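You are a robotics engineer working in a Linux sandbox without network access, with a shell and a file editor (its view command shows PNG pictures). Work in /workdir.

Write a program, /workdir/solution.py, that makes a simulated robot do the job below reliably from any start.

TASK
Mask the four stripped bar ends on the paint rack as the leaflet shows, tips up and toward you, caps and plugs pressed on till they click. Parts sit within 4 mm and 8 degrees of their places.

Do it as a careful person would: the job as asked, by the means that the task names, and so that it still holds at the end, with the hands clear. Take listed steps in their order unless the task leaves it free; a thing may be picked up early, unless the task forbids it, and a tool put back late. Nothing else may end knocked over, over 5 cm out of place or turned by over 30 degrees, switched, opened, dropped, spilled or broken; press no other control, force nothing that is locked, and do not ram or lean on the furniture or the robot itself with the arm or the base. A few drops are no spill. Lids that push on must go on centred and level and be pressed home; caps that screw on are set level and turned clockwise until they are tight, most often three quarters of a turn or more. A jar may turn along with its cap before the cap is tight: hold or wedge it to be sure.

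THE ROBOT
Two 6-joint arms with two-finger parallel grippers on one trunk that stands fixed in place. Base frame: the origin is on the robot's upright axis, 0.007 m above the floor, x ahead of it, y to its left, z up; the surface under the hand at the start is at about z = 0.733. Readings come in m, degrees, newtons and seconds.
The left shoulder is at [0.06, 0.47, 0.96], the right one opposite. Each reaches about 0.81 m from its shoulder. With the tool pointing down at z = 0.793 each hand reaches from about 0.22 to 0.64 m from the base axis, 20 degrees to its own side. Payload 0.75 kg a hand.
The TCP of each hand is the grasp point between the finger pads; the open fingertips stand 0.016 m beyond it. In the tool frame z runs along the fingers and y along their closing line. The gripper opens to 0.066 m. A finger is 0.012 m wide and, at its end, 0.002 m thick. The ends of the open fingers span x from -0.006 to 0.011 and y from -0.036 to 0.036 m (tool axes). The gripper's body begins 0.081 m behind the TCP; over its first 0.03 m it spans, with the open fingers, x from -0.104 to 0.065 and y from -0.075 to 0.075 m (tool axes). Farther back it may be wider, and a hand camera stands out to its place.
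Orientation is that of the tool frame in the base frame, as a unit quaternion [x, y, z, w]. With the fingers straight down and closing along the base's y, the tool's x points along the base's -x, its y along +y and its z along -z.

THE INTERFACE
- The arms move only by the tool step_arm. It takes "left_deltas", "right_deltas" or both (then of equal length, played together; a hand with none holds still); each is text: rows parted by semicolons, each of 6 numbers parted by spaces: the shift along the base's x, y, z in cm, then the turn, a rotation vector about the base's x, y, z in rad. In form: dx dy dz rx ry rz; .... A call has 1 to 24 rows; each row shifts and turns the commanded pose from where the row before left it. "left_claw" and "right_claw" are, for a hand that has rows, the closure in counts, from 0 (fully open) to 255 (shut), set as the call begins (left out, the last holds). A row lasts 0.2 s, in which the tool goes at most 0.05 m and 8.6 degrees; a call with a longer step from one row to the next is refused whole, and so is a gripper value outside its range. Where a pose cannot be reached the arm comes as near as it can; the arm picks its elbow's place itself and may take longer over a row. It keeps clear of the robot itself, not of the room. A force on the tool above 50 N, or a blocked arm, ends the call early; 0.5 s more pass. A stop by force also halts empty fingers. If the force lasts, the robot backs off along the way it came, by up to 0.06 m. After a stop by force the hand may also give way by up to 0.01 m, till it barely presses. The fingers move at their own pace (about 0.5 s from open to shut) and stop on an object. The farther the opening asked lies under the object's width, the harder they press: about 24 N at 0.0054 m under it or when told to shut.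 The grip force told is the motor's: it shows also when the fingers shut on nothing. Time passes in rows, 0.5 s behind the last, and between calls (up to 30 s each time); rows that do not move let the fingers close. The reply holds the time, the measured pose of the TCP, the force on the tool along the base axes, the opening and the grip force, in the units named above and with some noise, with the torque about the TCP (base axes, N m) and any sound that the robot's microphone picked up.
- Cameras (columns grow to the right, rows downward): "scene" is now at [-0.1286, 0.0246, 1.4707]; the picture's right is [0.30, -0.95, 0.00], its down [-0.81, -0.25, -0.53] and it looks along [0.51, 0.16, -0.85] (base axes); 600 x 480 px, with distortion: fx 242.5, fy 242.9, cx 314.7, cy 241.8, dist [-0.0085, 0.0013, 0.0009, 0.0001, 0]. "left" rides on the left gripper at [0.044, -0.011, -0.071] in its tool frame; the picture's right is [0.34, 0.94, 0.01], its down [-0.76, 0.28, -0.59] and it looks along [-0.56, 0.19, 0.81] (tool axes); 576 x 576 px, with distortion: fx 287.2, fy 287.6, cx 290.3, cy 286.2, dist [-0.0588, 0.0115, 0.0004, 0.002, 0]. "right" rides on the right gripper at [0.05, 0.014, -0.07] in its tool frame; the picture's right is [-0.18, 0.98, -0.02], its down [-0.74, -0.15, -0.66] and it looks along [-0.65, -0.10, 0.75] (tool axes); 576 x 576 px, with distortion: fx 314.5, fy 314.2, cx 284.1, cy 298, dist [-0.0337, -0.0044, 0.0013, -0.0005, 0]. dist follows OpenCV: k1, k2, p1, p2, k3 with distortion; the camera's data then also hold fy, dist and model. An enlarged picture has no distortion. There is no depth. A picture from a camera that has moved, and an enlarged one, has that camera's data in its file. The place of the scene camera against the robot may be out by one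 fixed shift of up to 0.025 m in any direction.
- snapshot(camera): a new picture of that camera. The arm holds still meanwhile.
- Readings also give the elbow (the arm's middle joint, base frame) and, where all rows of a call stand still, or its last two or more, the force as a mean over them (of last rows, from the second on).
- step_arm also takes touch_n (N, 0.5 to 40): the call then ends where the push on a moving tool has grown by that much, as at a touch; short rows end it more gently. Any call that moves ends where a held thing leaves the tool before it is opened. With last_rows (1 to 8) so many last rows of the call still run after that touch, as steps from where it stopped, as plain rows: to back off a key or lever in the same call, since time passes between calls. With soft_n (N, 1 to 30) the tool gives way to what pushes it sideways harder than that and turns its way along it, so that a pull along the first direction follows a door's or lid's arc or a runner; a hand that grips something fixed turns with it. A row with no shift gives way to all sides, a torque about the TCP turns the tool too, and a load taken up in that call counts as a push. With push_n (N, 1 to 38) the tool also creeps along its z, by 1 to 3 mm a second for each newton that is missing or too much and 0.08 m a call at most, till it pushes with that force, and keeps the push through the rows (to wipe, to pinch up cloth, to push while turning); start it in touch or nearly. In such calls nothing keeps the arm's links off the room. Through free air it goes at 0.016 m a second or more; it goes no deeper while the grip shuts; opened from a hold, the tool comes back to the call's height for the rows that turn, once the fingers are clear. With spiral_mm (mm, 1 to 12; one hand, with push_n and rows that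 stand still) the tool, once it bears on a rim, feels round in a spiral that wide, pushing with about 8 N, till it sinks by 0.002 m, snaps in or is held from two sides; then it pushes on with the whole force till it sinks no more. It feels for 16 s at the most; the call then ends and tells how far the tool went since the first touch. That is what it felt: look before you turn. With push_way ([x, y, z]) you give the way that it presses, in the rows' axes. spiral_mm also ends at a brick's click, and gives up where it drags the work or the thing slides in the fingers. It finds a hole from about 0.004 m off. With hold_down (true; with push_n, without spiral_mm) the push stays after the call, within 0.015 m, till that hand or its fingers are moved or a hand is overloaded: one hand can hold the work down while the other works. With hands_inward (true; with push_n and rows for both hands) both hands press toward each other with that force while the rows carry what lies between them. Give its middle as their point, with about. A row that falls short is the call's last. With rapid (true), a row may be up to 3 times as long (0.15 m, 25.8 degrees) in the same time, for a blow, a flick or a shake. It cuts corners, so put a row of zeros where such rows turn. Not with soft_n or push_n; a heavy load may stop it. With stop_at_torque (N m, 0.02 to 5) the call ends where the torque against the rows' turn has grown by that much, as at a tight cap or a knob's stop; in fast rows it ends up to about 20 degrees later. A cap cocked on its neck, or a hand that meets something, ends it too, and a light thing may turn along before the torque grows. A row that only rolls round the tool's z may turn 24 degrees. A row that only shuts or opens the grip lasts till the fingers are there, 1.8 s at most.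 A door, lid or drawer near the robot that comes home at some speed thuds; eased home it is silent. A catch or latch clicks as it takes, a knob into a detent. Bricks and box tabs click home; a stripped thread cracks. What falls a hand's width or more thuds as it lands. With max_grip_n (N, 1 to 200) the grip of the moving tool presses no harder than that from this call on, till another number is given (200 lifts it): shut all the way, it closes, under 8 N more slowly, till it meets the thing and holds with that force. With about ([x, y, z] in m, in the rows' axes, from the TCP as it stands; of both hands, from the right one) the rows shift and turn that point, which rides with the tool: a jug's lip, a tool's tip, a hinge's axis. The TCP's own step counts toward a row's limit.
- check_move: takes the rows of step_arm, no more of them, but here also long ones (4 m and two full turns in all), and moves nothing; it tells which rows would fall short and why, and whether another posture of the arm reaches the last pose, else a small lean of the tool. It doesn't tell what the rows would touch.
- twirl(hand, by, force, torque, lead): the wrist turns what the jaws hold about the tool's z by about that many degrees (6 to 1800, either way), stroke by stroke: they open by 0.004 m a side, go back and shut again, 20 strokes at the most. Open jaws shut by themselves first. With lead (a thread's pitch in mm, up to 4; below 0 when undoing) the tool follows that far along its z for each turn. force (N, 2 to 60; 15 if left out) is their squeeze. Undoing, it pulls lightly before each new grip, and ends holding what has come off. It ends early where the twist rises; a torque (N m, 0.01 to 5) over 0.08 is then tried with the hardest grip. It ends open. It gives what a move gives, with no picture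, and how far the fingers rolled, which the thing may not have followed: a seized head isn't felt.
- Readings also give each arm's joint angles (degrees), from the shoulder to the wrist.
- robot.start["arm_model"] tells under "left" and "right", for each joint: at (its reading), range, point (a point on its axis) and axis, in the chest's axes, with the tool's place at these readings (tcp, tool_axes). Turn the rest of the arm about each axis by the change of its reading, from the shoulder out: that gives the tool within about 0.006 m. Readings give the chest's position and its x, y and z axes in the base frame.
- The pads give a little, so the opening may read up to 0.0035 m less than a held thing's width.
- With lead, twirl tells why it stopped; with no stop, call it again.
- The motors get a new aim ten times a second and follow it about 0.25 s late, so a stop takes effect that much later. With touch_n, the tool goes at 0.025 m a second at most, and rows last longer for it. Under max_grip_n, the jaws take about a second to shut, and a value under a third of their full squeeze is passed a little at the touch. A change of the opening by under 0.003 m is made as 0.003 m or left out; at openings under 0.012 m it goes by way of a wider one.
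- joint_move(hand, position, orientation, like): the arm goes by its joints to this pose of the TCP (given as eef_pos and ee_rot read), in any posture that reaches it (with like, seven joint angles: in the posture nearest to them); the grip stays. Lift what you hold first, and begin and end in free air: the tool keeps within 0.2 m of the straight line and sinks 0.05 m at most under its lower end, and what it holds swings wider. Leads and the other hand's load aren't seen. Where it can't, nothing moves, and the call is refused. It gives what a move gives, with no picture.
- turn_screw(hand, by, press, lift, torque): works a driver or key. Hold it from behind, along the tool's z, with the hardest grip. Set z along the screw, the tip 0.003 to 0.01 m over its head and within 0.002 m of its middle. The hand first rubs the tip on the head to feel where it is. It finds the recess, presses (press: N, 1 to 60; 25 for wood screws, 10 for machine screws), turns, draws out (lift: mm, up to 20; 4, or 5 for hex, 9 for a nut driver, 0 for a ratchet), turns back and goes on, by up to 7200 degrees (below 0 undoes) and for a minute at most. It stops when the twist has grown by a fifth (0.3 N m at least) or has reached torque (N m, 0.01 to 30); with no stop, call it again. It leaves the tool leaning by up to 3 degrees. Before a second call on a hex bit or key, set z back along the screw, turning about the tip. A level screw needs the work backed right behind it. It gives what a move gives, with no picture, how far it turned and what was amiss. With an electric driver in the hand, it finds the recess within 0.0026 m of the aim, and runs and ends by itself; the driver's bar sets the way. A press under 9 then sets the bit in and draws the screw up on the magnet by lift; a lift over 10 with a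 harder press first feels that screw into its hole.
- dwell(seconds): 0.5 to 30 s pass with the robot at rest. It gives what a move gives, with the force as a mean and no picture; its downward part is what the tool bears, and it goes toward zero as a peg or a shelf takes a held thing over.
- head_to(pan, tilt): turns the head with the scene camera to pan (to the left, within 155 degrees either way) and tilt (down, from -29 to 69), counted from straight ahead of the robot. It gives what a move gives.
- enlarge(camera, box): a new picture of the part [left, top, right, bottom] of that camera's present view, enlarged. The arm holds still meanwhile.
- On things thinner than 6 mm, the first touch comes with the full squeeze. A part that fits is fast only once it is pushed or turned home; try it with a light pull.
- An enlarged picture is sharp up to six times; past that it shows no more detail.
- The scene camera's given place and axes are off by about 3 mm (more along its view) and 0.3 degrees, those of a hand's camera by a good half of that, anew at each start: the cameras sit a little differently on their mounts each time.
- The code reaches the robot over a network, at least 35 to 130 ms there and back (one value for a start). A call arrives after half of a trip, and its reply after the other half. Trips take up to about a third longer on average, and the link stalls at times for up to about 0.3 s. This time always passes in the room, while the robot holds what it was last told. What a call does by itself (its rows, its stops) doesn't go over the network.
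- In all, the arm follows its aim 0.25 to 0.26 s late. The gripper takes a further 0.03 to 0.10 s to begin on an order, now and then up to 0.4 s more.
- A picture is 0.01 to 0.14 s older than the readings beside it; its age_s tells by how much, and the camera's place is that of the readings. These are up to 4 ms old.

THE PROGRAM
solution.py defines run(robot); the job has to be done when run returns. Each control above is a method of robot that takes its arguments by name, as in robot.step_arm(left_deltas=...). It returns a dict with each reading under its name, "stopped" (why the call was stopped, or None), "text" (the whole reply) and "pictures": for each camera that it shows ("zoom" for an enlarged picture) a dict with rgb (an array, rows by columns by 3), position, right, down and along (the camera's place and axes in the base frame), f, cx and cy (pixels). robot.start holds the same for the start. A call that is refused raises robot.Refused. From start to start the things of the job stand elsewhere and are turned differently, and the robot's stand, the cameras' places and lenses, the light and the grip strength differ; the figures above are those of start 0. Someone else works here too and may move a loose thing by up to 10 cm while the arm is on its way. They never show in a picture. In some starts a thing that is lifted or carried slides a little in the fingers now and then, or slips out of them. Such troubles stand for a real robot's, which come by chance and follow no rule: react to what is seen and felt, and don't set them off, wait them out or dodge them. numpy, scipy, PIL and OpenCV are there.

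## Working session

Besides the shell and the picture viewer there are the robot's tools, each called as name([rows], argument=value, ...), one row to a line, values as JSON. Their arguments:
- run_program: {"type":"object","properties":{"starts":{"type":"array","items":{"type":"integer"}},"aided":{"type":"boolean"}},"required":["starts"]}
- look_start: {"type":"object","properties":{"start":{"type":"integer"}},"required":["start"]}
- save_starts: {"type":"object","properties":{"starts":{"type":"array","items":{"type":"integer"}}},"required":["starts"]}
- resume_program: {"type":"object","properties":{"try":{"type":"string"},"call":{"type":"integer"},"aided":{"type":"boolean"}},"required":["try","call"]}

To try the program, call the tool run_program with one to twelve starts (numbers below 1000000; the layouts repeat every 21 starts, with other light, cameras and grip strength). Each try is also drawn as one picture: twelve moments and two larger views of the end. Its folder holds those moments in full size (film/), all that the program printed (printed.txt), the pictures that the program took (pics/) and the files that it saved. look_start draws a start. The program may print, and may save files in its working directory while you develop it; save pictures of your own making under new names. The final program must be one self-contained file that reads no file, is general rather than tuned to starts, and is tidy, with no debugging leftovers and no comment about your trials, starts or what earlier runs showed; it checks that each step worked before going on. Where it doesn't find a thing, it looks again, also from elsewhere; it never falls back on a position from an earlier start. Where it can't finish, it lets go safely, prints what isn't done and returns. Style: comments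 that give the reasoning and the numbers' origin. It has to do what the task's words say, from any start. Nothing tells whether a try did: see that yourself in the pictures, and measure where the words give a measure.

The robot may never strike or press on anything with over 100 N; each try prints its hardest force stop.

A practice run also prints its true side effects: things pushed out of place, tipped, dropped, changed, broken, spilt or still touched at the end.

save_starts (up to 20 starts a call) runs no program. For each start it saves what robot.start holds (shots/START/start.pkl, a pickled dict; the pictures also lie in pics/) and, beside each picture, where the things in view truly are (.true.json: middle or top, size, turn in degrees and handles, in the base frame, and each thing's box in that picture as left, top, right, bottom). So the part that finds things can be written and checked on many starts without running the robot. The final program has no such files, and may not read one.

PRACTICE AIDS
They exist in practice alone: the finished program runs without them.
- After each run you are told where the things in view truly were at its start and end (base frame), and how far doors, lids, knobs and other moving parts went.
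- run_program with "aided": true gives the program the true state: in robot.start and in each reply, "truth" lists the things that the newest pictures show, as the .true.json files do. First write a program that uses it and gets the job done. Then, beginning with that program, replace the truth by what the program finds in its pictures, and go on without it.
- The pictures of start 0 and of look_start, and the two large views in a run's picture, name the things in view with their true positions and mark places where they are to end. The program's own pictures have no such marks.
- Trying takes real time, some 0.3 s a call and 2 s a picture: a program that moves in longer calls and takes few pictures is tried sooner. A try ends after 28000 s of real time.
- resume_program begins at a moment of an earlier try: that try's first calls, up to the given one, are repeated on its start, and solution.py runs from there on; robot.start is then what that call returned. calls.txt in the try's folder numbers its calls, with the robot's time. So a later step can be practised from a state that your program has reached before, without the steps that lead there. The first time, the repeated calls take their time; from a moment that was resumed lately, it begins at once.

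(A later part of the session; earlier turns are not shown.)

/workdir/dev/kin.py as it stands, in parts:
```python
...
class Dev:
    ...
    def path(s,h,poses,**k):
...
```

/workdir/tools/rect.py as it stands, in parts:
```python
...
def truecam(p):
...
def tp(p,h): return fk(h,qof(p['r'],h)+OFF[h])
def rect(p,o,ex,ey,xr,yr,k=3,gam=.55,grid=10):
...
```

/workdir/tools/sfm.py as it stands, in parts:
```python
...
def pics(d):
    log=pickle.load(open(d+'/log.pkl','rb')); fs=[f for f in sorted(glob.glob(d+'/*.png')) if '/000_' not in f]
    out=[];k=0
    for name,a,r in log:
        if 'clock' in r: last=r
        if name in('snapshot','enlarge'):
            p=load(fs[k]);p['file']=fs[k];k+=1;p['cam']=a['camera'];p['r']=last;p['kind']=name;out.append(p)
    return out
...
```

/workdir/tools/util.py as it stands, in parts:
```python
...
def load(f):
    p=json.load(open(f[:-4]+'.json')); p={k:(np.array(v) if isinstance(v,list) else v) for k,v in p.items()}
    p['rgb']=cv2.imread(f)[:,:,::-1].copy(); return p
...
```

```bash
cd /workdir; cat dev/kin.py dev/ctl.py; cat tools/util.py tools/rect.py tools/mont.py
```

```text
import numpy as np, pickle
from scipy.spatial.transform import Rotation as Ro
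SH={'left':np.array([.06,.47,.96]),'right':np.array([.06,-.47,.96])}
SG={'left':np.array([-1,1,1,-1,1,-1.]),'right':np.ones(6)}
LO=np.radians([-175,-104,2,-175,-105,-175]);HI=np.radians([175,70,178,175,126,175])
def Rz(a): c,s=np.cos(a),np.sin(a); return np.array([[c,-s,0],[s,c,0],[0,0,1.]])
def Ry(a): c,s=np.cos(a),np.sin(a); return np.array([[c,0,s],[0,1.,0],[-s,0,c]])
def Rx(a): c,s=np.cos(a),np.sin(a); return np.array([[1.,0,0],[0,c,-s],[0,s,c]])
def chain(h,q):
    S=SH[h];R1=Rz(q[0]);R2=R1@Ry(q[1]);E=S+R2@[.0595,0,.3];R3=R2@Ry(q[2]);W=E+.3*R3[:,2]
    R4=R3@Rz(q[3]);R5=R4@Ry(q[4]);R6=R5@Rz(q[5]);p=W+.2*R6[:,2]
    return p,R6,np.array([S,S,E,W,W,W]),np.array([R1[:,2],R2[:,1],R3[:,1],R4[:,2],R5[:,1],R6[:,2]])
def fk(h,q): return chain(h,q)[:2]
def jac(h,q):
    p,R,P,A=chain(h,q); return np.vstack([np.cross(A,p-P).T,A.T])
def ik(h,p,R,flip=False):
    w=p-.2*R[:,2]-SH[h];a1=np.arctan2(w[1],w[0]);r=np.hypot(w[0],w[1]);d=np.hypot(r,w[2]);L=np.hypot(.0595,.3);b=np.arctan2(.0595,.3)
    c=(d*d-L*L-.09)/(2*L*.3)
    if abs(c)>1: return None
    e=np.arccos(c);a2=np.arctan2(r,w[2])-np.arctan2(.3*np.sin(e),L+.3*c)-b;a3=e+b
    M=(Rz(a1)@Ry(a2+a3)).T@R;s=-1 if flip else 1
    q=np.array([a1,a2,a3,np.arctan2(s*M[1,2],s*M[0,2]),s*np.arccos(np.clip(M[2,2],-1,1)),np.arctan2(s*M[2,1],-s*M[2,0])])
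    return q if (q>LO).all() and (q<HI).all() else None
def qof(r,h):
    q=np.radians(np.array(r[h+'_joint angles'])[[0,1,3,4,5,6]])*SG[h]
    p,R=fk(h,q);J=jac(h,q)
    e=np.r_[np.array(r[h+'_eef_pos'])-p,Ro.from_matrix(Ro.from_quat(r[h+'_ee_rot']).as_matrix()@R.T).as_rotvec()]
    W=np.array([1/1e-4]*3+[1/2e-3]*3)
    return q+np.linalg.lstsq(np.vstack([J*W[:,None],np.eye(6)/1.75e-3]),np.r_[e*W,np.zeros(6)],rcond=None)[0]
def tool(az,tilt,roll=0): return Rz(az)@Ry(np.pi-tilt)@Rz(roll)
class Dev:
    def __init__(s,robot): s.robot=robot;s.r=robot.start;s.log=[('start',{},{k:v for k,v in robot.start.items() if k!='pictures'})]
    def call(s,name,**k):
        r=getattr(s.robot,name)(**k)
        if 'clock' in r: s.r=r
        s.log.append((name,k,{k:v for k,v in r.items() if k!='pictures'})); return r
    def save(s): pickle.dump(s.log,open('log.pkl','wb'))
    def pose(s,h): return np.array(s.r[h+'_eef_pos']),Ro.from_quat(s.r[h+'_ee_rot']).as_matrix()
    def path(s,h,poses,**k):
        rows=[];p0,R0=s.pose(h)
        for p,R in poses:
            rows.append(' '.join('%.5f'%v for v in np.r_[(p-p0)*100,Ro.from_matrix(R@R0.T).as_rotvec()]));p0,R0=p,R
        rows.append('0 0 0 0 0 0')
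        for i in range(0,len(rows),24):
            r=s.call('step_arm',**{h+'_deltas':';'.join(rows[i:i+24])},**k)
            if r['stopped']: break
        return r
    def goq(s,h,q,**k):
        q0=qof(s.r,h);n=int(max(np.abs(q-q0)[:3].sum()*.75/.045,np.abs(q-q0).sum()/.14))+1
        return s.path(h,[fk(h,q0+(q-q0)*(i+1)/n) for i in range(n)],**k)
    def line(s,h,p,R=None,step=.03,**k):
        p0,R0=s.pose(h);R=R0 if R is None else R;v=Ro.from_matrix(R@R0.T).as_rotvec();n=int(max(np.linalg.norm(p-p0)/step,np.linalg.norm(v)/.12))+1
        return s.path(h,[(p0+(p-p0)*(i+1)/n,Ro.from_rotvec(v*(i+1)/n).as_matrix()@R0) for i in range(n)],**k)
def pr(p,X):
    d=np.array(X)-p['position'];z=d@p['along'];return p['f']*(d@p['right'])/z+p['cx'],p['f']*(d@p['down'])/z+p['cy']
OFF4={'left':np.radians([-0.67,0.03,-0.24,2.5,0.54,-1.78]),'right':np.radians([0.5,-0.12,-0.12,-0.91,-0.4,-0.78])}
class Arm:
    def __init__(s,D,h): s.D=D;s.h=h;s.off=OFF4[h];s.e=np.zeros(6)
    @property
    def q(s): return qof(s.D.r,s.h)+s.off
    def pose(s): return fk(s.h,s.q)
    def band(s,q):
        r=np.hypot(*(chain(s.h,q)[2][3]-SH[s.h])[:2]);return np.radians([.15,.25+2.1*r,.42,.1,.2,.05])
    def follow(s,qs,nz=1,claw=None,**k):
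        q=q0=s.q;e=s.e.copy();p0,R0=fk(s.h,q-s.off+e);rows=[]
        for qn in qs:
            b=s.band(qn);e=np.clip(e+8*(qn-q),-b,b);q=qn;p,R=fk(s.h,q-s.off+e)
            n=int(max(np.linalg.norm(p-p0)/.049,Ro.from_matrix(R@R0.T).magnitude()/.148))+1
            for i in range(n,0,-1):
                d=np.round((p-p0)*100/i,2);v=np.round(Ro.from_matrix(R@R0.T).as_rotvec()/i,3);p0=p0+d/100;R0=Ro.from_rotvec(v).as_matrix()@R0
                rows.append(' '.join('%.3f'%x for x in np.r_[d,v]))
        rows+=['0 0 0 0 0 0']*nz
        if claw is not None: k[s.h+'_claw']=claw
        for i in range(0,len(rows),24):
            r=s.D.call('step_arm',**{s.h+'_deltas':';'.join(rows[i:i+24])},**k)
            if r['stopped']: s.e=e*.5;return r
        s.e=np.clip(e+q-s.q,-b,b);m=(s.q-q)*np.sign(e)>0;s.e[m]=(.7*e+.3*s.e)[m]
        return r
    def goq(s,q,**k):
        q0=s.q;n=int(max(np.abs(q-q0)[:3].sum()*.6/.045,np.abs(q-q0).max()/.12))+1
        return s.follow([q0+(q-q0)*(i+1)/n for i in range(n)],**k)
    def line(s,p,R=None,step=.015,**k):
        p0,R0=s.pose();R=R0 if R is None else R;v=Ro.from_matrix(R@R0.T).as_rotvec();n=int(max(np.linalg.norm(p-p0)/step,np.linalg.norm(v)/.1))+1
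        return s.follow([ik(s.h,p0+(p-p0)*(i+1)/n,Ro.from_rotvec(v*(i+1)/n).as_matrix()@R0) for i in range(n)],**k)
    def fine(s,p,R,tol=(.0008,.0008,.0012),n=6):
        o=[]
        for i in range(n+1):
            p0,R0=s.pose();er=np.r_[p-p0,Ro.from_matrix(R@R0.T).as_rotvec()];o.append((er[:3]*1e3).round(1).tolist())
            w=1/np.r_[tol,[.012]*3]
            if np.abs(er*w).max()<1 or i==n: break
            J=jac(s.h,s.q)*w[:,None];dq=np.linalg.solve(J.T@J+np.diag([10,300 if np.abs(er*w).max()<5 else 10,20,10,10,10.])**2,J.T@(er*w))
            dq[np.abs(dq)<np.array([3e-4,1.5e-3,5e-4,0,0,0])]=0
            s.follow([s.q+dq])
        say('fine',o,np.degrees(er[3:]).round(1))
    def grip(s,w,**k): return s.D.call('step_arm',**{s.h+'_deltas':'0 0 0 0 0 0;0 0 0 0 0 0',s.h+'_claw':int(np.clip(255*(1-w/.066),0,255))},**k)
    def look(s,X,size):
        if not hasattr(s,'cam'):
            st=s.D.robot.start;p=st['pictures'][s.h];R=Ro.from_quat(st[s.h+'_ee_rot']).as_matrix();s.cam=dict(p,position=R.T@(p['position']-st[s.h+'_eef_pos']),**{k:R.T@p[k] for k in('right','down','along')})
        p,R=s.pose();x=R.T@(X-p);u,v=pr(s.cam,x);w=min(280,max(48,s.cam['f']*size/2/((x-s.cam['position'])@s.cam['along'])));u,v=np.clip([u,v],w,575-w)
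        return s.D.call('enlarge',camera=s.h,box=[int(u-w),int(v-w),int(u+w),int(v+w)])
def say(*a): print(*a,file=open('say.txt','a'))
import json, cv2, numpy as np, glob
def load(f):
    p=json.load(open(f[:-4]+'.json')); p={k:(np.array(v) if isinstance(v,list) else v) for k,v in p.items()}
    p['rgb']=cv2.imread(f)[:,:,::-1].copy(); return p
def proj(p,X):
    d=np.asarray(X)-p['position']; z=d@p['along']; x=d@p['right']/z; y=d@p['down']/z
    if 'dist' in p:
        k1,k2,p1,p2,k3=p['dist']; r2=x*x+y*y; g=1+k1*r2+k2*r2*r2
        x,y=x*g+2*p1*x*y+p2*(r2+2*x*x),y*g+p1*(r2+2*y*y)+2*p2*x*y
    return np.stack([p['f']*x+p['cx'],p.get('fy',p['f'])*y+p['cy']],-1)
def ortho(ps,z,res=0.002,xr=(0.18,0.86),yr=(-0.58,0.62)):
    xs=np.arange(xr[1],xr[0],-res); ys=np.arange(yr[1],yr[0],-res)
    X=np.stack([*np.meshgrid(xs,ys,indexing='ij'),np.full((len(xs),len(ys)),z)],-1)
    out=np.zeros(X.shape,np.uint8); best=np.zeros(X.shape[:2])
    for p in ps:
        uv=proj(p,X).astype(np.float32); h,w=p['rgb'].shape[:2]
        m=np.minimum(np.minimum(uv[...,0],w-uv[...,0]),np.minimum(uv[...,1],h-uv[...,1]))
        im=cv2.remap(cv2.GaussianBlur(p['rgb'],(0,0),res*400),uv[...,0],uv[...,1],cv2.INTER_LINEAR)
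        k=m>best; out[k]=im[k]; best[k]=m[k]
    return out,xs,ys
import sys; sys.path[:0]=['tools','dev']
from sfm import *
OFF={'left':np.radians([-0.67,0.03,-0.24,2.5,0.54,-1.78]),'right':np.radians([0.5,-0.12,-0.12,-0.91,-0.4,-0.78])}
CM={'left':([-.67,1.28,-1.35],[.06,.06,-.01]),'right':([-2.23,.41,-.84],[.18,-.06,-.01])}
def truecam(p):
    h=p['cam'];q=dict(p)
    if h=='scene':
        D=pickle.load(open('data/cal4/sfm.pkl','rb'));Rg=Ro.from_rotvec(np.radians([.39,-1.27,.55])).as_matrix();c0=np.array([.45,0,.9])
        q['position']=c0+np.array([0,1.58,3.81])/1e3+(1-.00074)*Rg@(D['C'][0]-c0);M=Rg@D['R'][0]
        q['right'],q['down'],q['along']=M.T;return q
    j=qof(p['r'],h);p0,R0=fk(h,j);p1,R1=fk(h,j+OFF[h])
    q['position']=p1+R1@(R0.T@(p['position']-p0)+np.array(CM[h][0])/1e3)
    for k in('right','down','along'): q[k]=R1@Ro.from_rotvec(np.radians(CM[h][1])).as_matrix()@R0.T@p[k]
    return q
def tp(p,h): return fk(h,qof(p['r'],h)+OFF[h])
def rect(p,o,ex,ey,xr,yr,k=3,gam=.55,grid=10):
    xs=np.arange(xr[0],xr[1],1/k);ys=np.arange(yr[0],yr[1],1/k)
    X=o+(xs[None,:,None]*ex+ys[:,None,None]*ey)/1e3;uv=proj(p,X).astype(np.float32)
    im=cv2.remap((255*(p['rgb']/255.)**gam).astype(np.uint8),uv[...,0],uv[...,1],cv2.INTER_CUBIC);g=im.copy()
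    for x in range(xr[0],xr[1],grid): cv2.line(g,(int((x-xr[0])*k),0),(int((x-xr[0])*k),9999),(0,255,255) if x%(5*grid) else (255,255,0))
    for y in range(yr[0],yr[1],grid): cv2.line(g,(0,int((y-yr[0])*k)),(9999,int((y-yr[0])*k)),(0,255,255) if y%(5*grid) else (255,255,0))
    im=cv2.addWeighted(im,.7,g,.3,0)
    for x in range(xr[0],xr[1],2*grid): cv2.putText(im,str(x),(int((x-xr[0])*k)+1,10),0,.35,(255,255,255))
    for y in range(yr[0],yr[1],2*grid): cv2.putText(im,str(y),(1,int((y-yr[0])*k)-2),0,.35,(255,255,255))
    return im
import sys, cv2, numpy as np
# usage: mont.py out cols scale files...
out=sys.argv[1]; cols=int(sys.argv[2]); sc=float(sys.argv[3]); fs=sys.argv[4:]
ims=[]
for f in fs:
    im=cv2.imread(f); im=cv2.resize(im,None,fx=sc,fy=sc,interpolation=cv2.INTER_AREA if sc<1 else cv2.INTER_CUBIC)
    cv2.putText(im,f.split('/')[-1][:-4],(3,14),0,0.5,(0,255,255),1); ims.append(im)
H=max(i.shape[0] for i in ims); W=max(i.shape[1] for i in ims)
rows=(len(ims)+cols-1)//cols
M=np.zeros((H*rows,W*cols,3),np.uint8)
for k,i in enumerate(ims): M[k//cols*H:k//cols*H+i.shape[0],k%cols*W:k%cols*W+i.shape[1]]=i
cv2.imwrite(out,M)
```

View /workdir/start0/pics/000_scene.png

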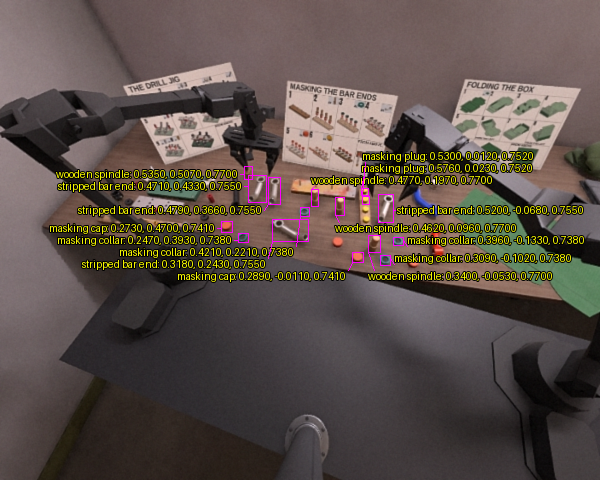

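```bash
cd /workdir; ls data/survey4 data/geo4 | head -40; ls data/geo4 | wc -l; ls tmp | head -80; cat tools/sfm.py | head -60; python tools/mont.py tmp/m.png 3 1 data/survey4/*.png
```

```text
data/geo4:
000_left.json
000_left.png
000_right.json
000_right.png
000_scene.json
000_scene.png
008_zoom.json
008_zoom.png
015_zoom.json
015_zoom.png
019_zoom.json
019_zoom.png
023_zoom.json
023_zoom.png
026_zoom.json
026_zoom.png
029_zoom.json
029_zoom.png
045_zoom.json
045_zoom.png
051_zoom.json
051_zoom.png
055_zoom.json
055_zoom.png
061_zoom.json
061_zoom.png
063_zoom.json
063_zoom.png
066_zoom.json
066_zoom.png
089_zoom.json
089_zoom.png
096_zoom.json
096_zoom.png
099_zoom.json
099_zoom.png
104_zoom.json
104_zoom.png
107_zoom.json
81
a.png
b.png
import sys,pickle,os; sys.path.insert(0,'dev')
from util import *
from kin import *
import scipy.sparse as sp, scipy.sparse.linalg as spl
def norm(p,uv):
    K=np.array([[p['f'],0,p['cx']],[0,p.get('fy',p['f']),p['cy']],[0,0,1]])
    return cv2.undistortPoints(uv.reshape(-1,1,2).astype(float),K,np.array(p.get('dist',np.zeros(5)),float)).reshape(-1,2)
def pics(d):
    log=pickle.load(open(d+'/log.pkl','rb')); fs=[f for f in sorted(glob.glob(d+'/*.png')) if '/000_' not in f]
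    out=[];k=0
    for name,a,r in log:
        if 'clock' in r: last=r
        if name in('snapshot','enlarge'):
            p=load(fs[k]);p['file']=fs[k];k+=1;p['cam']=a['camera'];p['r']=last;p['kind']=name;out.append(p)
    return out
def main(d):
    P=pics(d); Z=[p for p in P if p['kind']=='enlarge'][:9]; 
    H=[p for p in P if p['cam']!='scene' and p['r'][p['cam']+'_grip_width']>.06]
    P=Z+H; sift=cv2.SIFT_create(contrastThreshold=.012,enable_precise_upscale=True,nfeatures=2500)
    masks={h:(cv2.erode((np.percentile([p['rgb'].mean(2) for p in H if p['cam']==h],75,axis=0)>105).astype(np.uint8),np.ones((15,15)))) for h in('left','right')}
    for p in P:
        kp,de=sift.detectAndCompute(cv2.cvtColor(p['rgb'],cv2.COLOR_RGB2GRAY),masks.get(p['cam']))
        p['xy']=norm(p,np.array([k.pt for k in kp]));p['de']=np.sqrt(de/de.sum(1,keepdims=True))
        p['R']=Ro.from_matrix(np.c_[p['right'],p['down'],p['along']]).as_matrix()
    off=np.cumsum([0]+[len(p['xy']) for p in P]);par=np.arange(off[-1])
    def find(a):
        while par[a]!=a: par[a]=par[par[a]];a=par[a]
        return a
    for i in range(len(P)):
        for j in range(max(i+1,9),len(P)):
            a,b=P[i],P[j];S=a['de']@b['de'].T;m=S.argmax(1);ar=np.arange(len(m));s1=S[ar,m];mut=S.argmax(0)[m]==ar;S[ar,m]=0;s2=S.max(1)
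            ok=mut&(np.sqrt(np.maximum(1-s1,0))<.8*np.sqrt(1-s2));I=ar[ok];J=m[ok]
            ra=np.c_[a['xy'][I],np.ones(len(I))]@a['R'].T;rb=np.c_[b['xy'][J],np.ones(len(I))]@b['R'].T
            ra/=np.linalg.norm(ra,axis=1)[:,None];rb/=np.linalg.norm(rb,axis=1)[:,None];t=b['position']-a['position'];t/=np.linalg.norm(t)
            ok=np.abs(np.cross(ra,rb)@t)<.15;I=I[ok];J=J[ok]
            if len(I)<14: continue
            E,inl=cv2.findEssentialMat(a['xy'][I],b['xy'][J],np.eye(3),cv2.RANSAC,.99,.003,300)
            if inl is None or inl.sum()<14: continue
            for x,y in zip(I[inl[:,0]>0],J[inl[:,0]>0]): par[find(off[i]+x)]=find(off[j]+y)
    tr={}
    for i,p in enumerate(P):
        for k in range(len(p['xy'])): tr.setdefault(find(off[i]+k),[]).append((i,k))
    tr=[t for t in tr.values() if len(t)>=3 and len(set(i for i,k in t))==len(t)]
    C=np.array([p['position'] for p in P]);R=np.array([p['R'] for p in P]);C0=C.copy();R0=R.copy()
    def tri(tr):
        X=[];keep=[]
        for t in tr:
            I=[i for i,k in t];d=np.array([R[i]@np.r_[P[i]['xy'][k],1] for i,k in t]);d/=np.linalg.norm(d,axis=1)[:,None]
            M=np.eye(3)-d[:,:,None]*d[:,None,:];A=M.sum(0)
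            if np.linalg.eigvalsh(A)[0]<.02: continue
            x=np.linalg.solve(A,np.einsum('nij,nj->i',M,C[I]));v=x-C[I];z=(v*d).sum(1)
            if z.min()>.05 and (z/np.linalg.norm(v,axis=1)).min()>np.cos(tol): X.append(x);keep.append(t)
        return np.array(X),keep
    for tol,sigs in((.15,[.03]*4+[.01]*4+[.003]*5),(.02,[.002]*6),(.006,[.001]*8)):
        X,T=tri(tr);ci=np.array([i for t in T for i,k in t]);pi=np.array([n for n,t in enumerate(T) for _ in t]);ob=np.array([P[i]['xy'][k] for t in T for i,k in t]);n=len(ci);N=len(P)
        wt=np.where(ci<9,2.5,1)
        for sg in sigs:
            v=X[pi]-C[ci];c=np.einsum('nji,nj->ni',R[ci],v);r=(c[:,:2]/c[:,2:]-ob)
            Jp=np.zeros((n,2,3));Jp[:,0,0]=Jp[:,1,1]=1/c[:,2];Jp[:,:,2]=-c[:,:2]/c[:,2:]**2;JX=Jp@R[ci].transpose(0,2,1);JR=np.cross(JX,v[:,None,:])
            w=wt/.001/np.sqrt(1+((r*wt[:,None])**2).sum(1)/sg**2)
```

View /workdir/tmp/m.png

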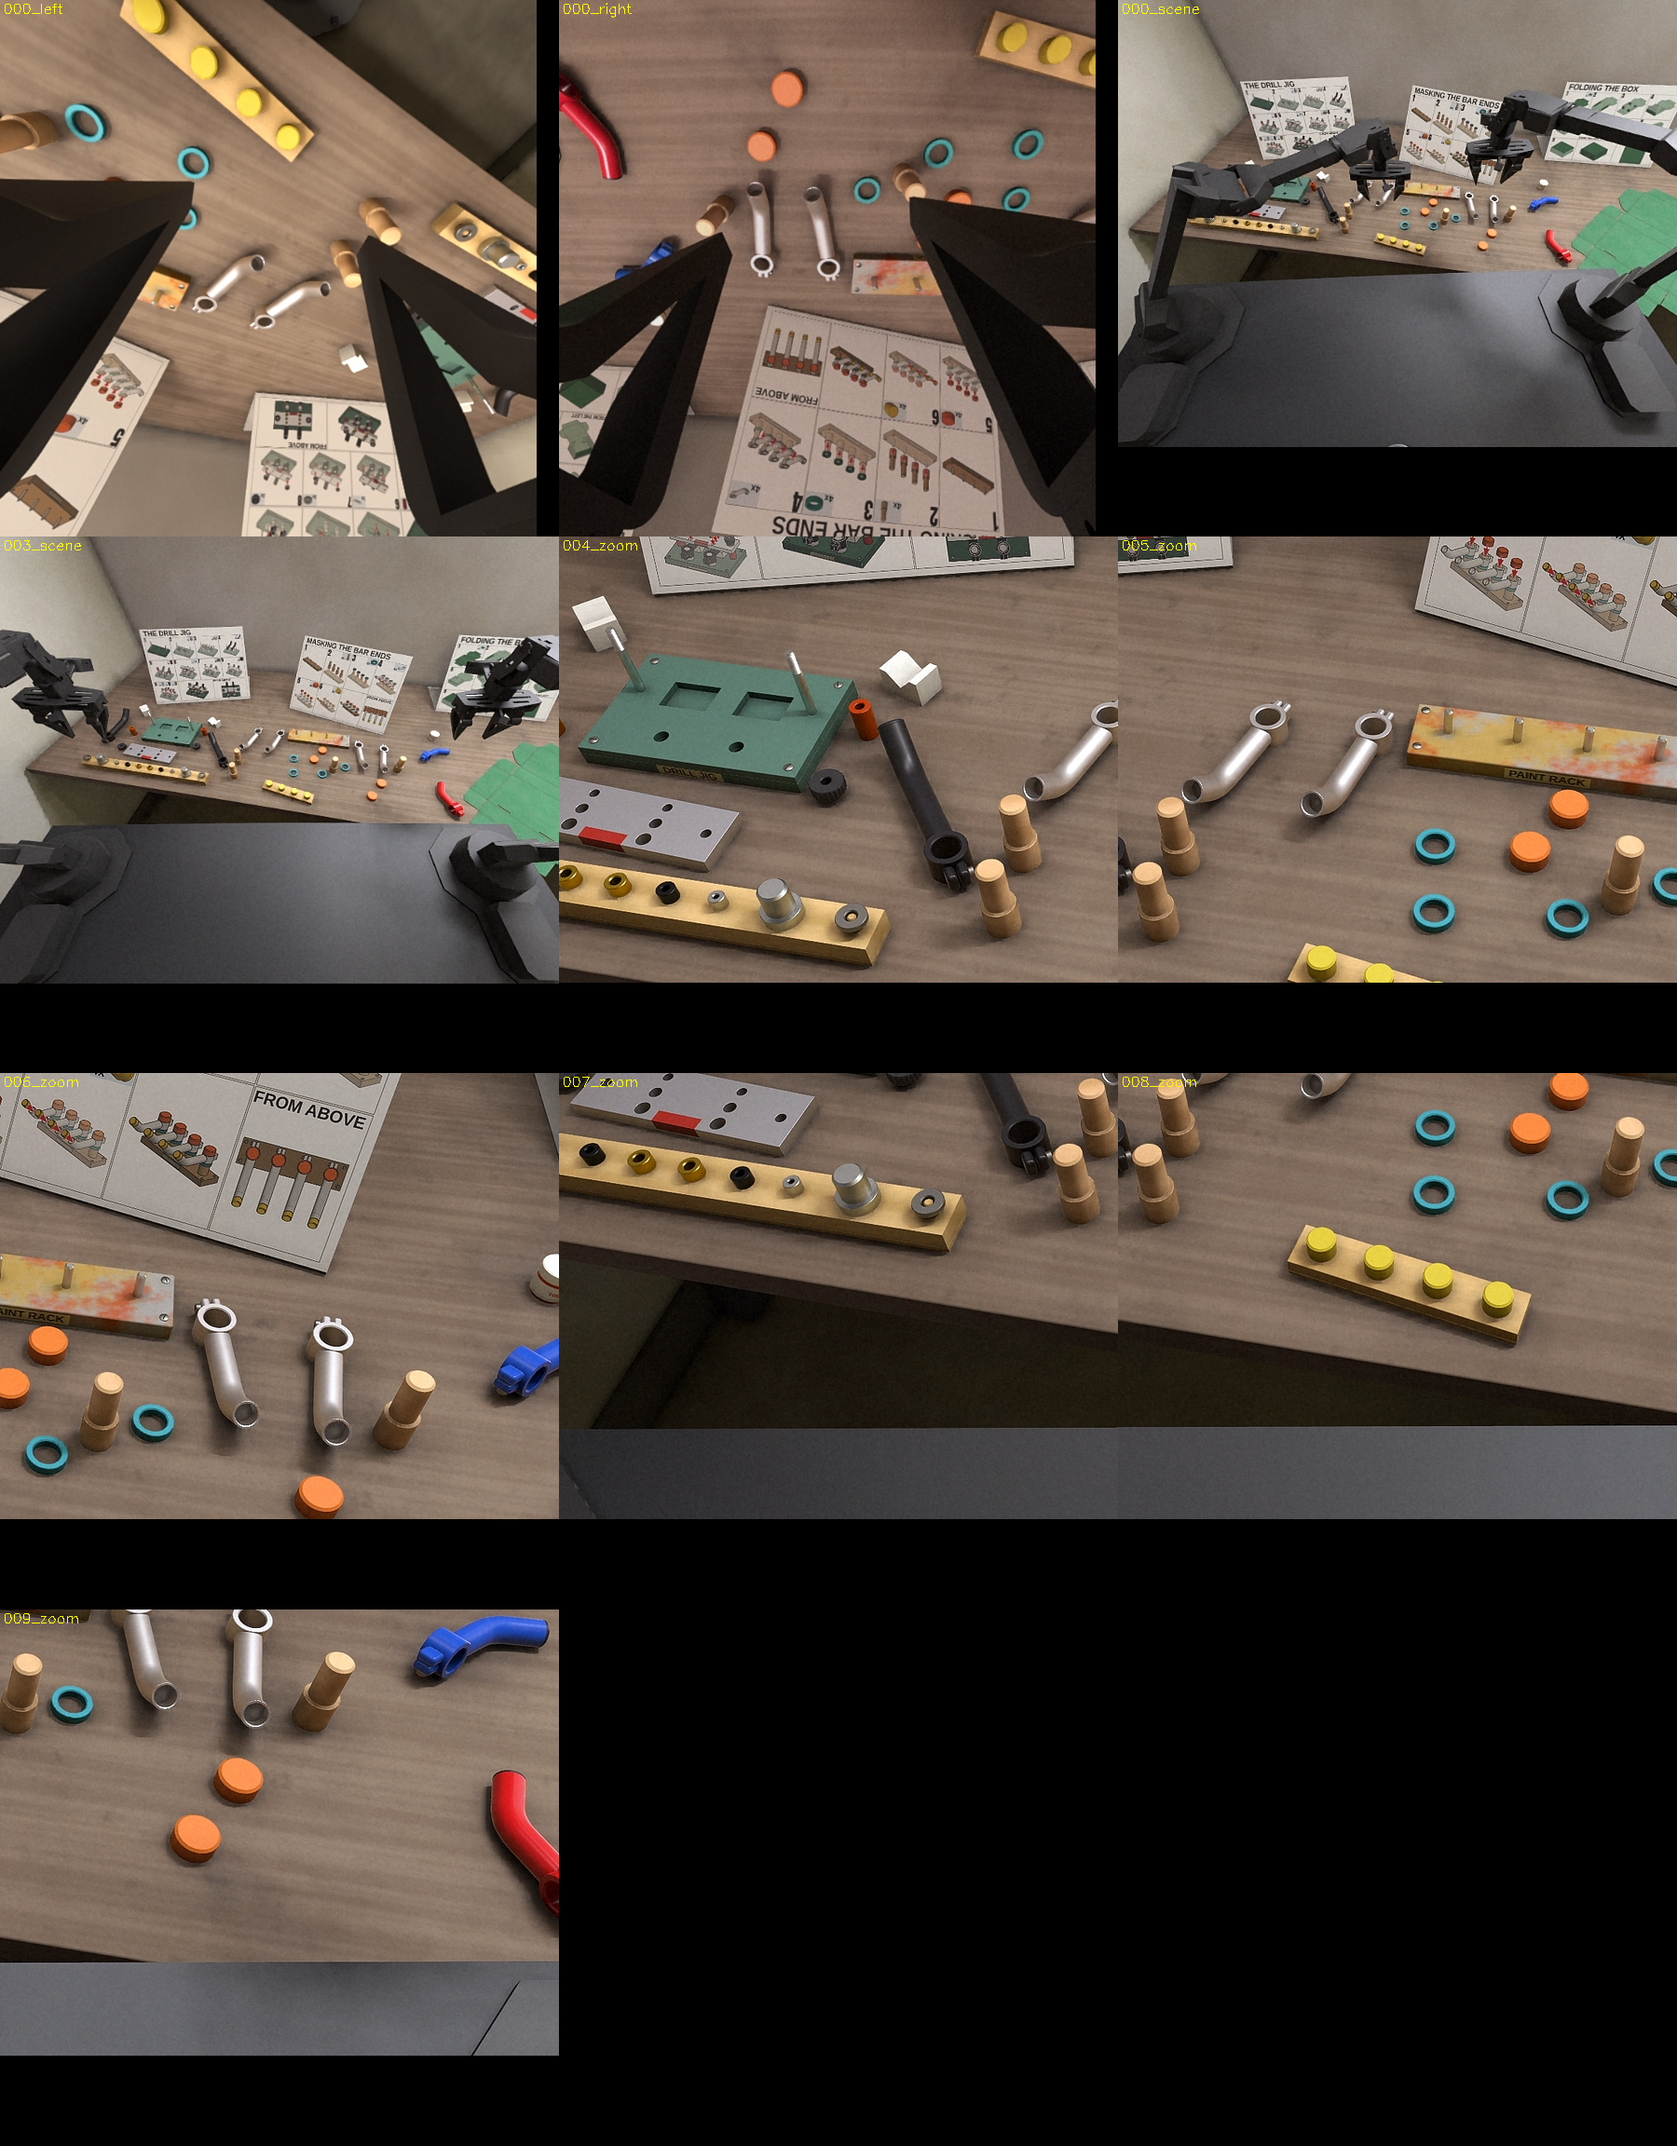

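```bash
cd /workdir; python tools/mont.py tmp/m.png 7 0.42 data/geo4/*zoom.png; cat solution.py | tail -60; python -c "
import json;print(json.dumps(json.load(open('shots/4/pics/000_scene.true.json')))[:3500])"
```

```text
        q=q0=s.q;e=s.e.copy();p0,R0=fk(s.h,q-s.off+e);rows=[]
        for qn in qs:
            b=s.band(qn);e=np.clip(e+8*(qn-q),-b,b);q=qn;p,R=fk(s.h,q-s.off+e)
            n=int(max(np.linalg.norm(p-p0)/.049,Ro.from_matrix(R@R0.T).magnitude()/.148))+1
            for i in range(n,0,-1):
                d=np.round((p-p0)*100/i,2);v=np.round(Ro.from_matrix(R@R0.T).as_rotvec()/i,3);p0=p0+d/100;R0=Ro.from_rotvec(v).as_matrix()@R0
                rows.append(' '.join('%.3f'%x for x in np.r_[d,v]))
        rows+=['0 0 0 0 0 0']*nz
        if claw is not None: k[s.h+'_claw']=claw
        for i in range(0,len(rows),24):
            r=s.D.call('step_arm',**{s.h+'_deltas':';'.join(rows[i:i+24])},**k)
            if r['stopped']: s.e=e*.5;return r
        s.e=np.clip(e+q-s.q,-b,b);m=(s.q-q)*np.sign(e)>0;s.e[m]=(.7*e+.3*s.e)[m]
        return r
    def goq(s,q,**k):
        q0=s.q;n=int(max(np.abs(q-q0)[:3].sum()*.6/.045,np.abs(q-q0).max()/.12))+1
        return s.follow([q0+(q-q0)*(i+1)/n for i in range(n)],**k)
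    def line(s,p,R=None,step=.015,**k):
        p0,R0=s.pose();R=R0 if R is None else R;v=Ro.from_matrix(R@R0.T).as_rotvec();n=int(max(np.linalg.norm(p-p0)/step,np.linalg.norm(v)/.1))+1
        return s.follow([ik(s.h,p0+(p-p0)*(i+1)/n,Ro.from_rotvec(v*(i+1)/n).as_matrix()@R0) for i in range(n)],**k)
    def fine(s,p,R,tol=(.0008,.0008,.0012),n=6):
        o=[]
        for i in range(n+1):
            p0,R0=s.pose();er=np.r_[p-p0,Ro.from_matrix(R@R0.T).as_rotvec()];o.append((er[:3]*1e3).round(1).tolist())
            w=1/np.r_[tol,[.012]*3]
            if np.abs(er*w).max()<1 or i==n: break
            J=jac(s.h,s.q)*w[:,None];dq=np.linalg.solve(J.T@J+np.diag([10,300 if np.abs(er*w).max()<5 else 10,20,10,10,10.])**2,J.T@(er*w))
            dq[np.abs(dq)<np.array([3e-4,1.5e-3,5e-4,0,0,0])]=0
            s.follow([s.q+dq])
        say('fine',o,np.degrees(er[3:]).round(1))
    def grip(s,w,**k): return s.D.call('step_arm',**{s.h+'_deltas':'0 0 0 0 0 0;0 0 0 0 0 0',s.h+'_claw':int(np.clip(255*(1-w/.066),0,255))},**k)
    def look(s,X,size):
        if not hasattr(s,'cam'):
            st=s.D.robot.start;p=st['pictures'][s.h];R=Ro.from_quat(st[s.h+'_ee_rot']).as_matrix();s.cam=dict(p,position=R.T@(p['position']-st[s.h+'_eef_pos']),**{k:R.T@p[k] for k in('right','down','along')})
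        p,R=s.pose();x=R.T@(X-p);u,v=pr(s.cam,x);w=min(280,max(48,s.cam['f']*size/2/((x-s.cam['position'])@s.cam['along'])));u,v=np.clip([u,v],w,575-w)
        return s.D.call('enlarge',camera=s.h,box=[int(u-w),int(v-w),int(u+w),int(v+w)])
def say(*a): print(*a,file=open('say.txt','a'))
def run(robot):
    D=Dev(robot);L=Arm(D,'left');A=Arm(D,'right')
    try: go(D,L,A)
    finally: D.save()
def go(D,L,A):
    L.goq(ik('left',np.array([.3,.3,1.05]),tool(0,0)))
    zt=.7412
    for name,X,az,w,c in(('collar',[.438,-.229,zt+.018],.6,.05,.014),('cap',[.314,-.299,zt+.020],.6,.05,.012),('spindle',[.427,-.416,zt+.062],.2,.045,.027),('plug',[.338,.002,zt+.039],-.36,.035,.02),('bar',[.492,-.294,zt+.019],0,.04,.005)):
        X=np.array(X);R=tool(az,0);X=X-.002*R[:,0];say(name)
        A.goq(ik('right',np.r_[X[:2],.88],R));A.grip(w);A.line(X+[0,0,.04],R);A.look(X-[0,0,c],.09);A.fine(X+[0,0,.04],R,(.001,.001,.004));A.line(X,R,.008);A.fine(X,R)
        A.look(X-[0,0,c],.09);r=A.grip(0);say(r['right_grip_width'],r['right_gripper_force']);A.line(np.r_[X[:2],.9],R);A.look(A.pose()[0]-[0,0,c],.09)
        Y=np.array([.40,-.03,.95]);R=tool(0,0);A.goq(ik('right',Y,R));Y=A.pose()[0]-[0,0,c]
        dist=.07 if name!='bar' else .12;sz={'spindle':.1,'bar':.17}.get(name,.05)
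        for t in(.95,1.35):
            RL=tool(-1.57,t);d=RL@np.array([-.53,0,.85]);L.goq(ik('left',Y-dist*d,RL),nz=2);L.look(Y,sz)
        A.line(A.pose()[0],Rx(.8)@R,nz=2);p,R2=A.pose();L.look(p+R2[:,2]*c,sz);A.line(p,R)
        if name=='bar':
            A.line(A.pose()[0],Rx(1.2)@R,nz=2);p,R2=A.pose();L.look(p+R2[:,2]*c,sz);A.line(p,R)
        L.goq(ik('left',np.array([.36,.2,1.0]),tool(-1.3,.95)))
        R=tool(az,0);A.goq(ik('right',np.r_[X[:2],.88],R));A.line(X+[0,0,.02],R);A.fine(X+[0,0,.02],R);A.line(X+[0,0,.001],R,.005);A.grip(w);A.line(np.r_[X[:2],.9],R)
    L.goq(ik('left',np.array([.3,.3,1.05]),tool(0,0)))
    for X,t in(([.47,-.2,.85],.5),([.54,-.2,.83],.6),([.56,-.1,.82],.7)):
        A.goq(ik('right',np.array(X)+[0,0,.05],tool(.4,t)));A.line(np.array(X),tool(.4,t),nz=2,claw=0);D.call('snapshot',camera='right');A.look(np.array([.59,-.15,.77]) if t<.7 else np.array([.615,-.08,.77]),.15)
{"time_s": 0.0, "things": [{"name": "wooden spindle", "centre": [0.466, 0.162, 0.776], "size": [0.027, 0.027, 0.07], "yaw": -73.0, "tilt": 0, "foot_top_z": [0.741, 0.812], "box": [243, 218, 253, 236]}, {"name": "masking collar", "centre": [0.412, -0.039, 0.746], "size": [0.032, 0.032, 0.009], "yaw": -91.0, "tilt": 0, "foot_top_z": [0.741, 0.75], "box": [303, 238, 312, 247]}, {"name": "stripped bar end", "centre": [0.576, 0.122, 0.762], "size": [0.087, 0.032, 0.129], "yaw": 152.0, "tilt": 51, "foot_top_z": [0.687, 0.836], "box": [248, 194, 274, 219]}, {"name": "wooden spindle", "centre": [0.402, 0.171, 0.776], "size": [0.027, 0.027, 0.07], "yaw": 76.0, "tilt": 0, "foot_top_z": [0.741, 0.812], "box": [238, 233, 249, 251]}, {"name": "masking collar", "centre": [0.48, -0.042, 0.746], "size": [0.032, 0.032, 0.009], "yaw": -133.0, "tilt": 0, "foot_top_z": [0.741, 0.75], "box":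 [303, 223, 312, 231]}, {"name": "stripped bar end", "centre": [0.563, 0.028, 0.762], "size": [0.087, 0.032, 0.129], "yaw": 155.0, "tilt": 51, "foot_top_z": [0.687, 0.836], "box": [276, 195, 297, 222]}, {"name": "wooden spindle", "centre": [0.427, -0.416, 0.776], "size": [0.027, 0.027, 0.07], "yaw": -24.0, "tilt": 0, "foot_top_z": [0.741, 0.812], "box": [413, 221, 427, 239]}, {"name": "masking collar", "centre": [0.438, -0.229, 0.746], "size": [0.032, 0.032, 0.009], "yaw": 1.0, "tilt": 0, "foot_top_z": [0.741, 0.75], "box": [358, 230, 367, 239]}, {"name": "stripped bar end", "centre": [0.492, -0.294, 0.762], "size": [0.087, 0.032, 0.129], "yaw": 180.0, "tilt": 51, "foot_top_z": [0.687, 0.836], "box": [371, 206, 387, 235]}, {"name": "wooden spindle", "centre": [0.426, -0.184, 0.776], "size": [0.027, 0.027, 0.07], "yaw": 21.0, "tilt": 0, "foot_top_z": [0.741, 0.812], "box": [346, 223, 356, 242]}, {"name": "masking collar", "centre": [0.407, -0.143, 0.746], "size": [0.032, 0.032, 0.009], "yaw": -55.0, "tilt": 0, "foot_top_z": [0.741, 0.75], "box": [334, 238, 343, 248]}, {"name": "stripped bar end", "centre": [0.472, -0.375, 0.762], "size": [0.087, 0.032, 0.129], "yaw": 166.0, "tilt": 51, "foot_top_z": [0.687, 0.836], "box": [397, 209, 409, 239]}, {"name": "masking cap", "centre": [0.472, -0.118, 0.749], "size": [0.032, 0.032, 0.016], "yaw": 96.0, "tilt": 0, "foot_top_z": [0.741, 0.757], "box": [325, 223, 335, 233]}, {"name": "masking plug", "centre": [0.354, 0.044, 0.759], "size": [0.022, 0.022, 0.026], "yaw": 128.0, "tilt": 0, "foot_top_z": [0.746, 0.773], "box": [278, 251, 285, 259]}, {"name": "masking cap", "centre": [0.314, -0.299, 0.749], "size": [0.032, 0.032, 0.016], "yaw": 33.0, "tilt": 0, "foot_top_z": [0.741, 0.757], "box": [385, 259, 397, 270]}, {"name": "masking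 plug", "centre": [0.338, 0.002, 0.759], "size": [0.022, 0.022, 0.026], "yaw": -89.0, "tilt": 0, "foot_top_z": [0.746, 0.773], "box": [292, 254, 299, 263]}]}
```

View /workdir/tmp/m.png

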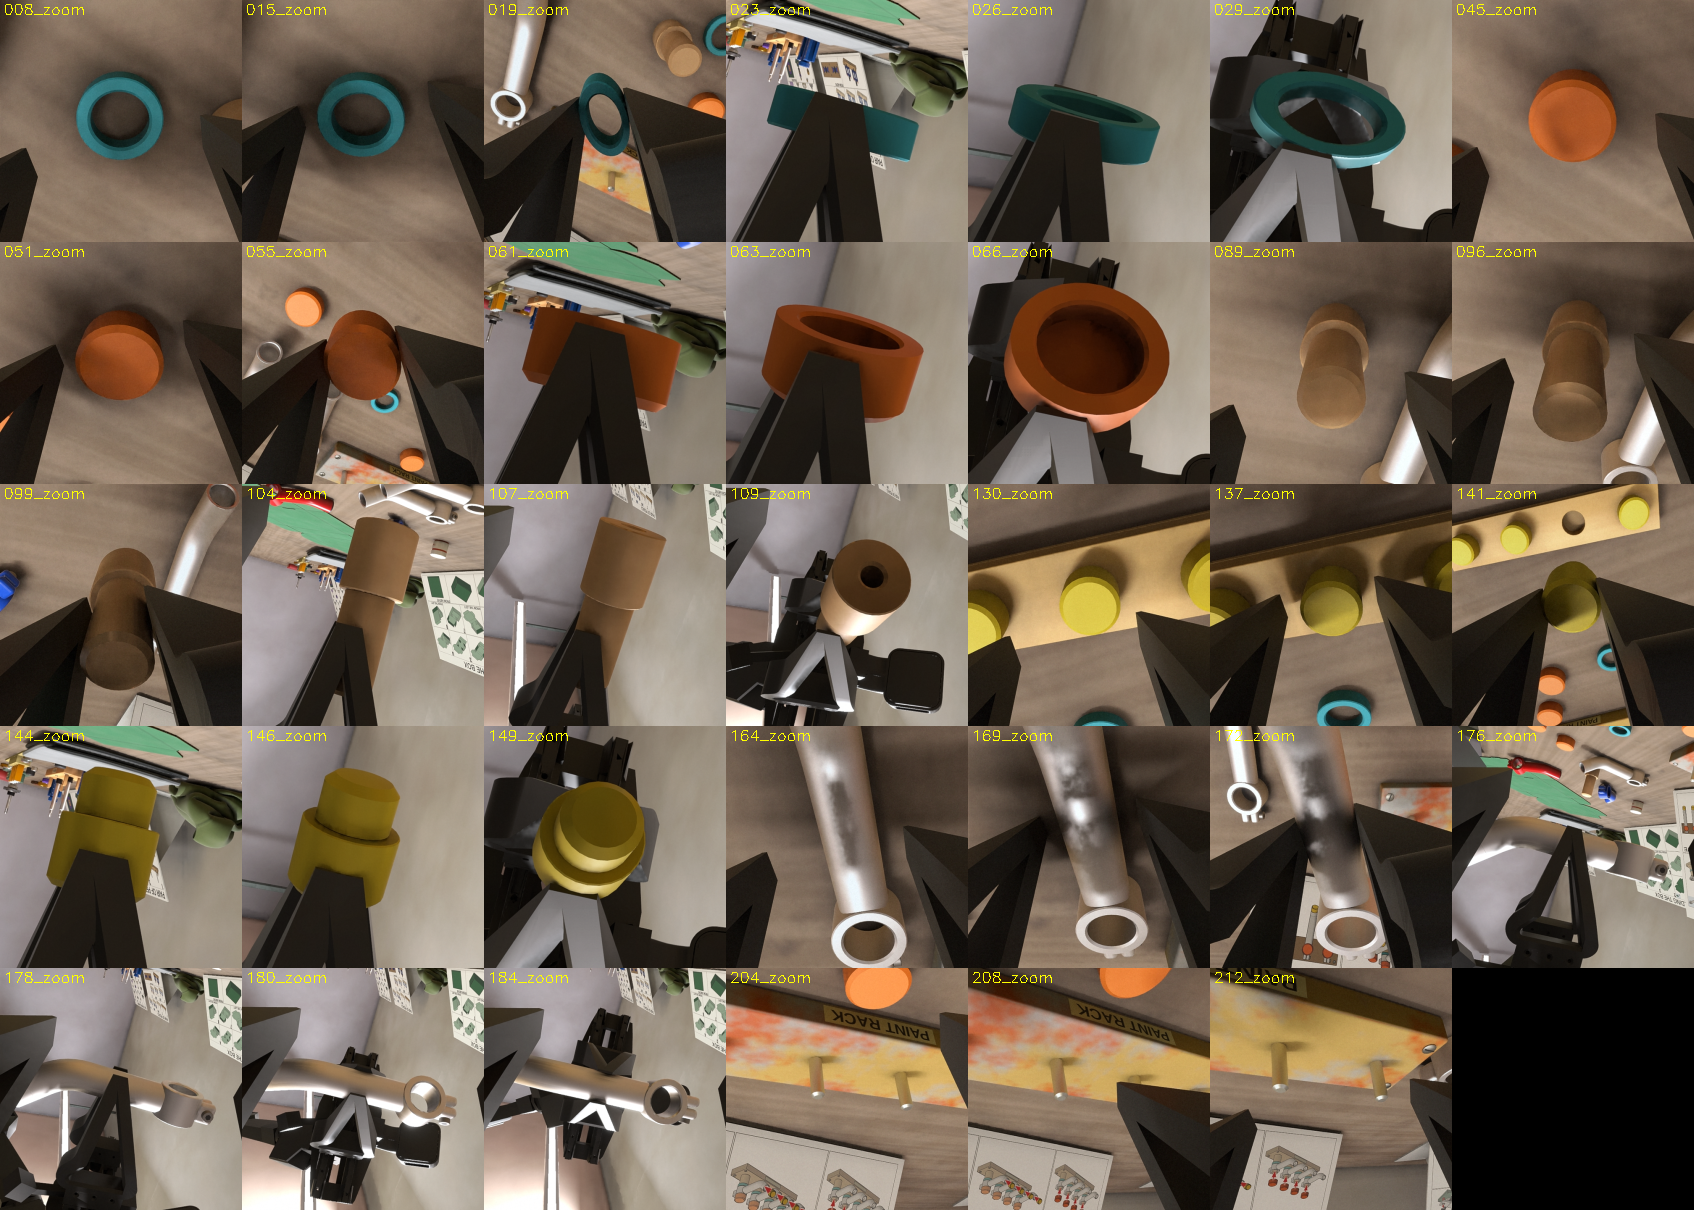

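```bash
mkdir -p /workdir/src; cd /workdir; cat > tmp/v.py <<'E'
import sys; sys.path[:0]=['tools','dev']
from rect import *
P={p['file'][-12:-9]:truecam(p) for p in pics('data/geo4')}
ims=[]
for n,xr,yr,k in(('176',(-100,100),(-50,30),6),):
    p=P[n];t,R=tp(p,'right');ims.append(rect(p,t,R[:,0],R[:,2],xr,yr,k,.7))
a=ims[0];ims=[]
for n,xr,yr,k in(('107',(-20,30),(-20,70),8),('144',(-20,30),(-20,70),8),('061',(-20,30),(-20,70),8)):
    p=P[n];t,R=tp(p,'right');ims.append(rect(p,t,R[:,0],R[:,2],xr,yr,k,.7))
cv2.imwrite('tmp/m.png',np.vstack([a,np.hstack(ims)])[:,:,::-1])
E
export OMP_NUM_THREADS=1; python tmp/v.py; python tools/mont.py tmp/a.png 3 1 data/geo4/{180,184,212}_zoom.png
```

```text
(no output)
```

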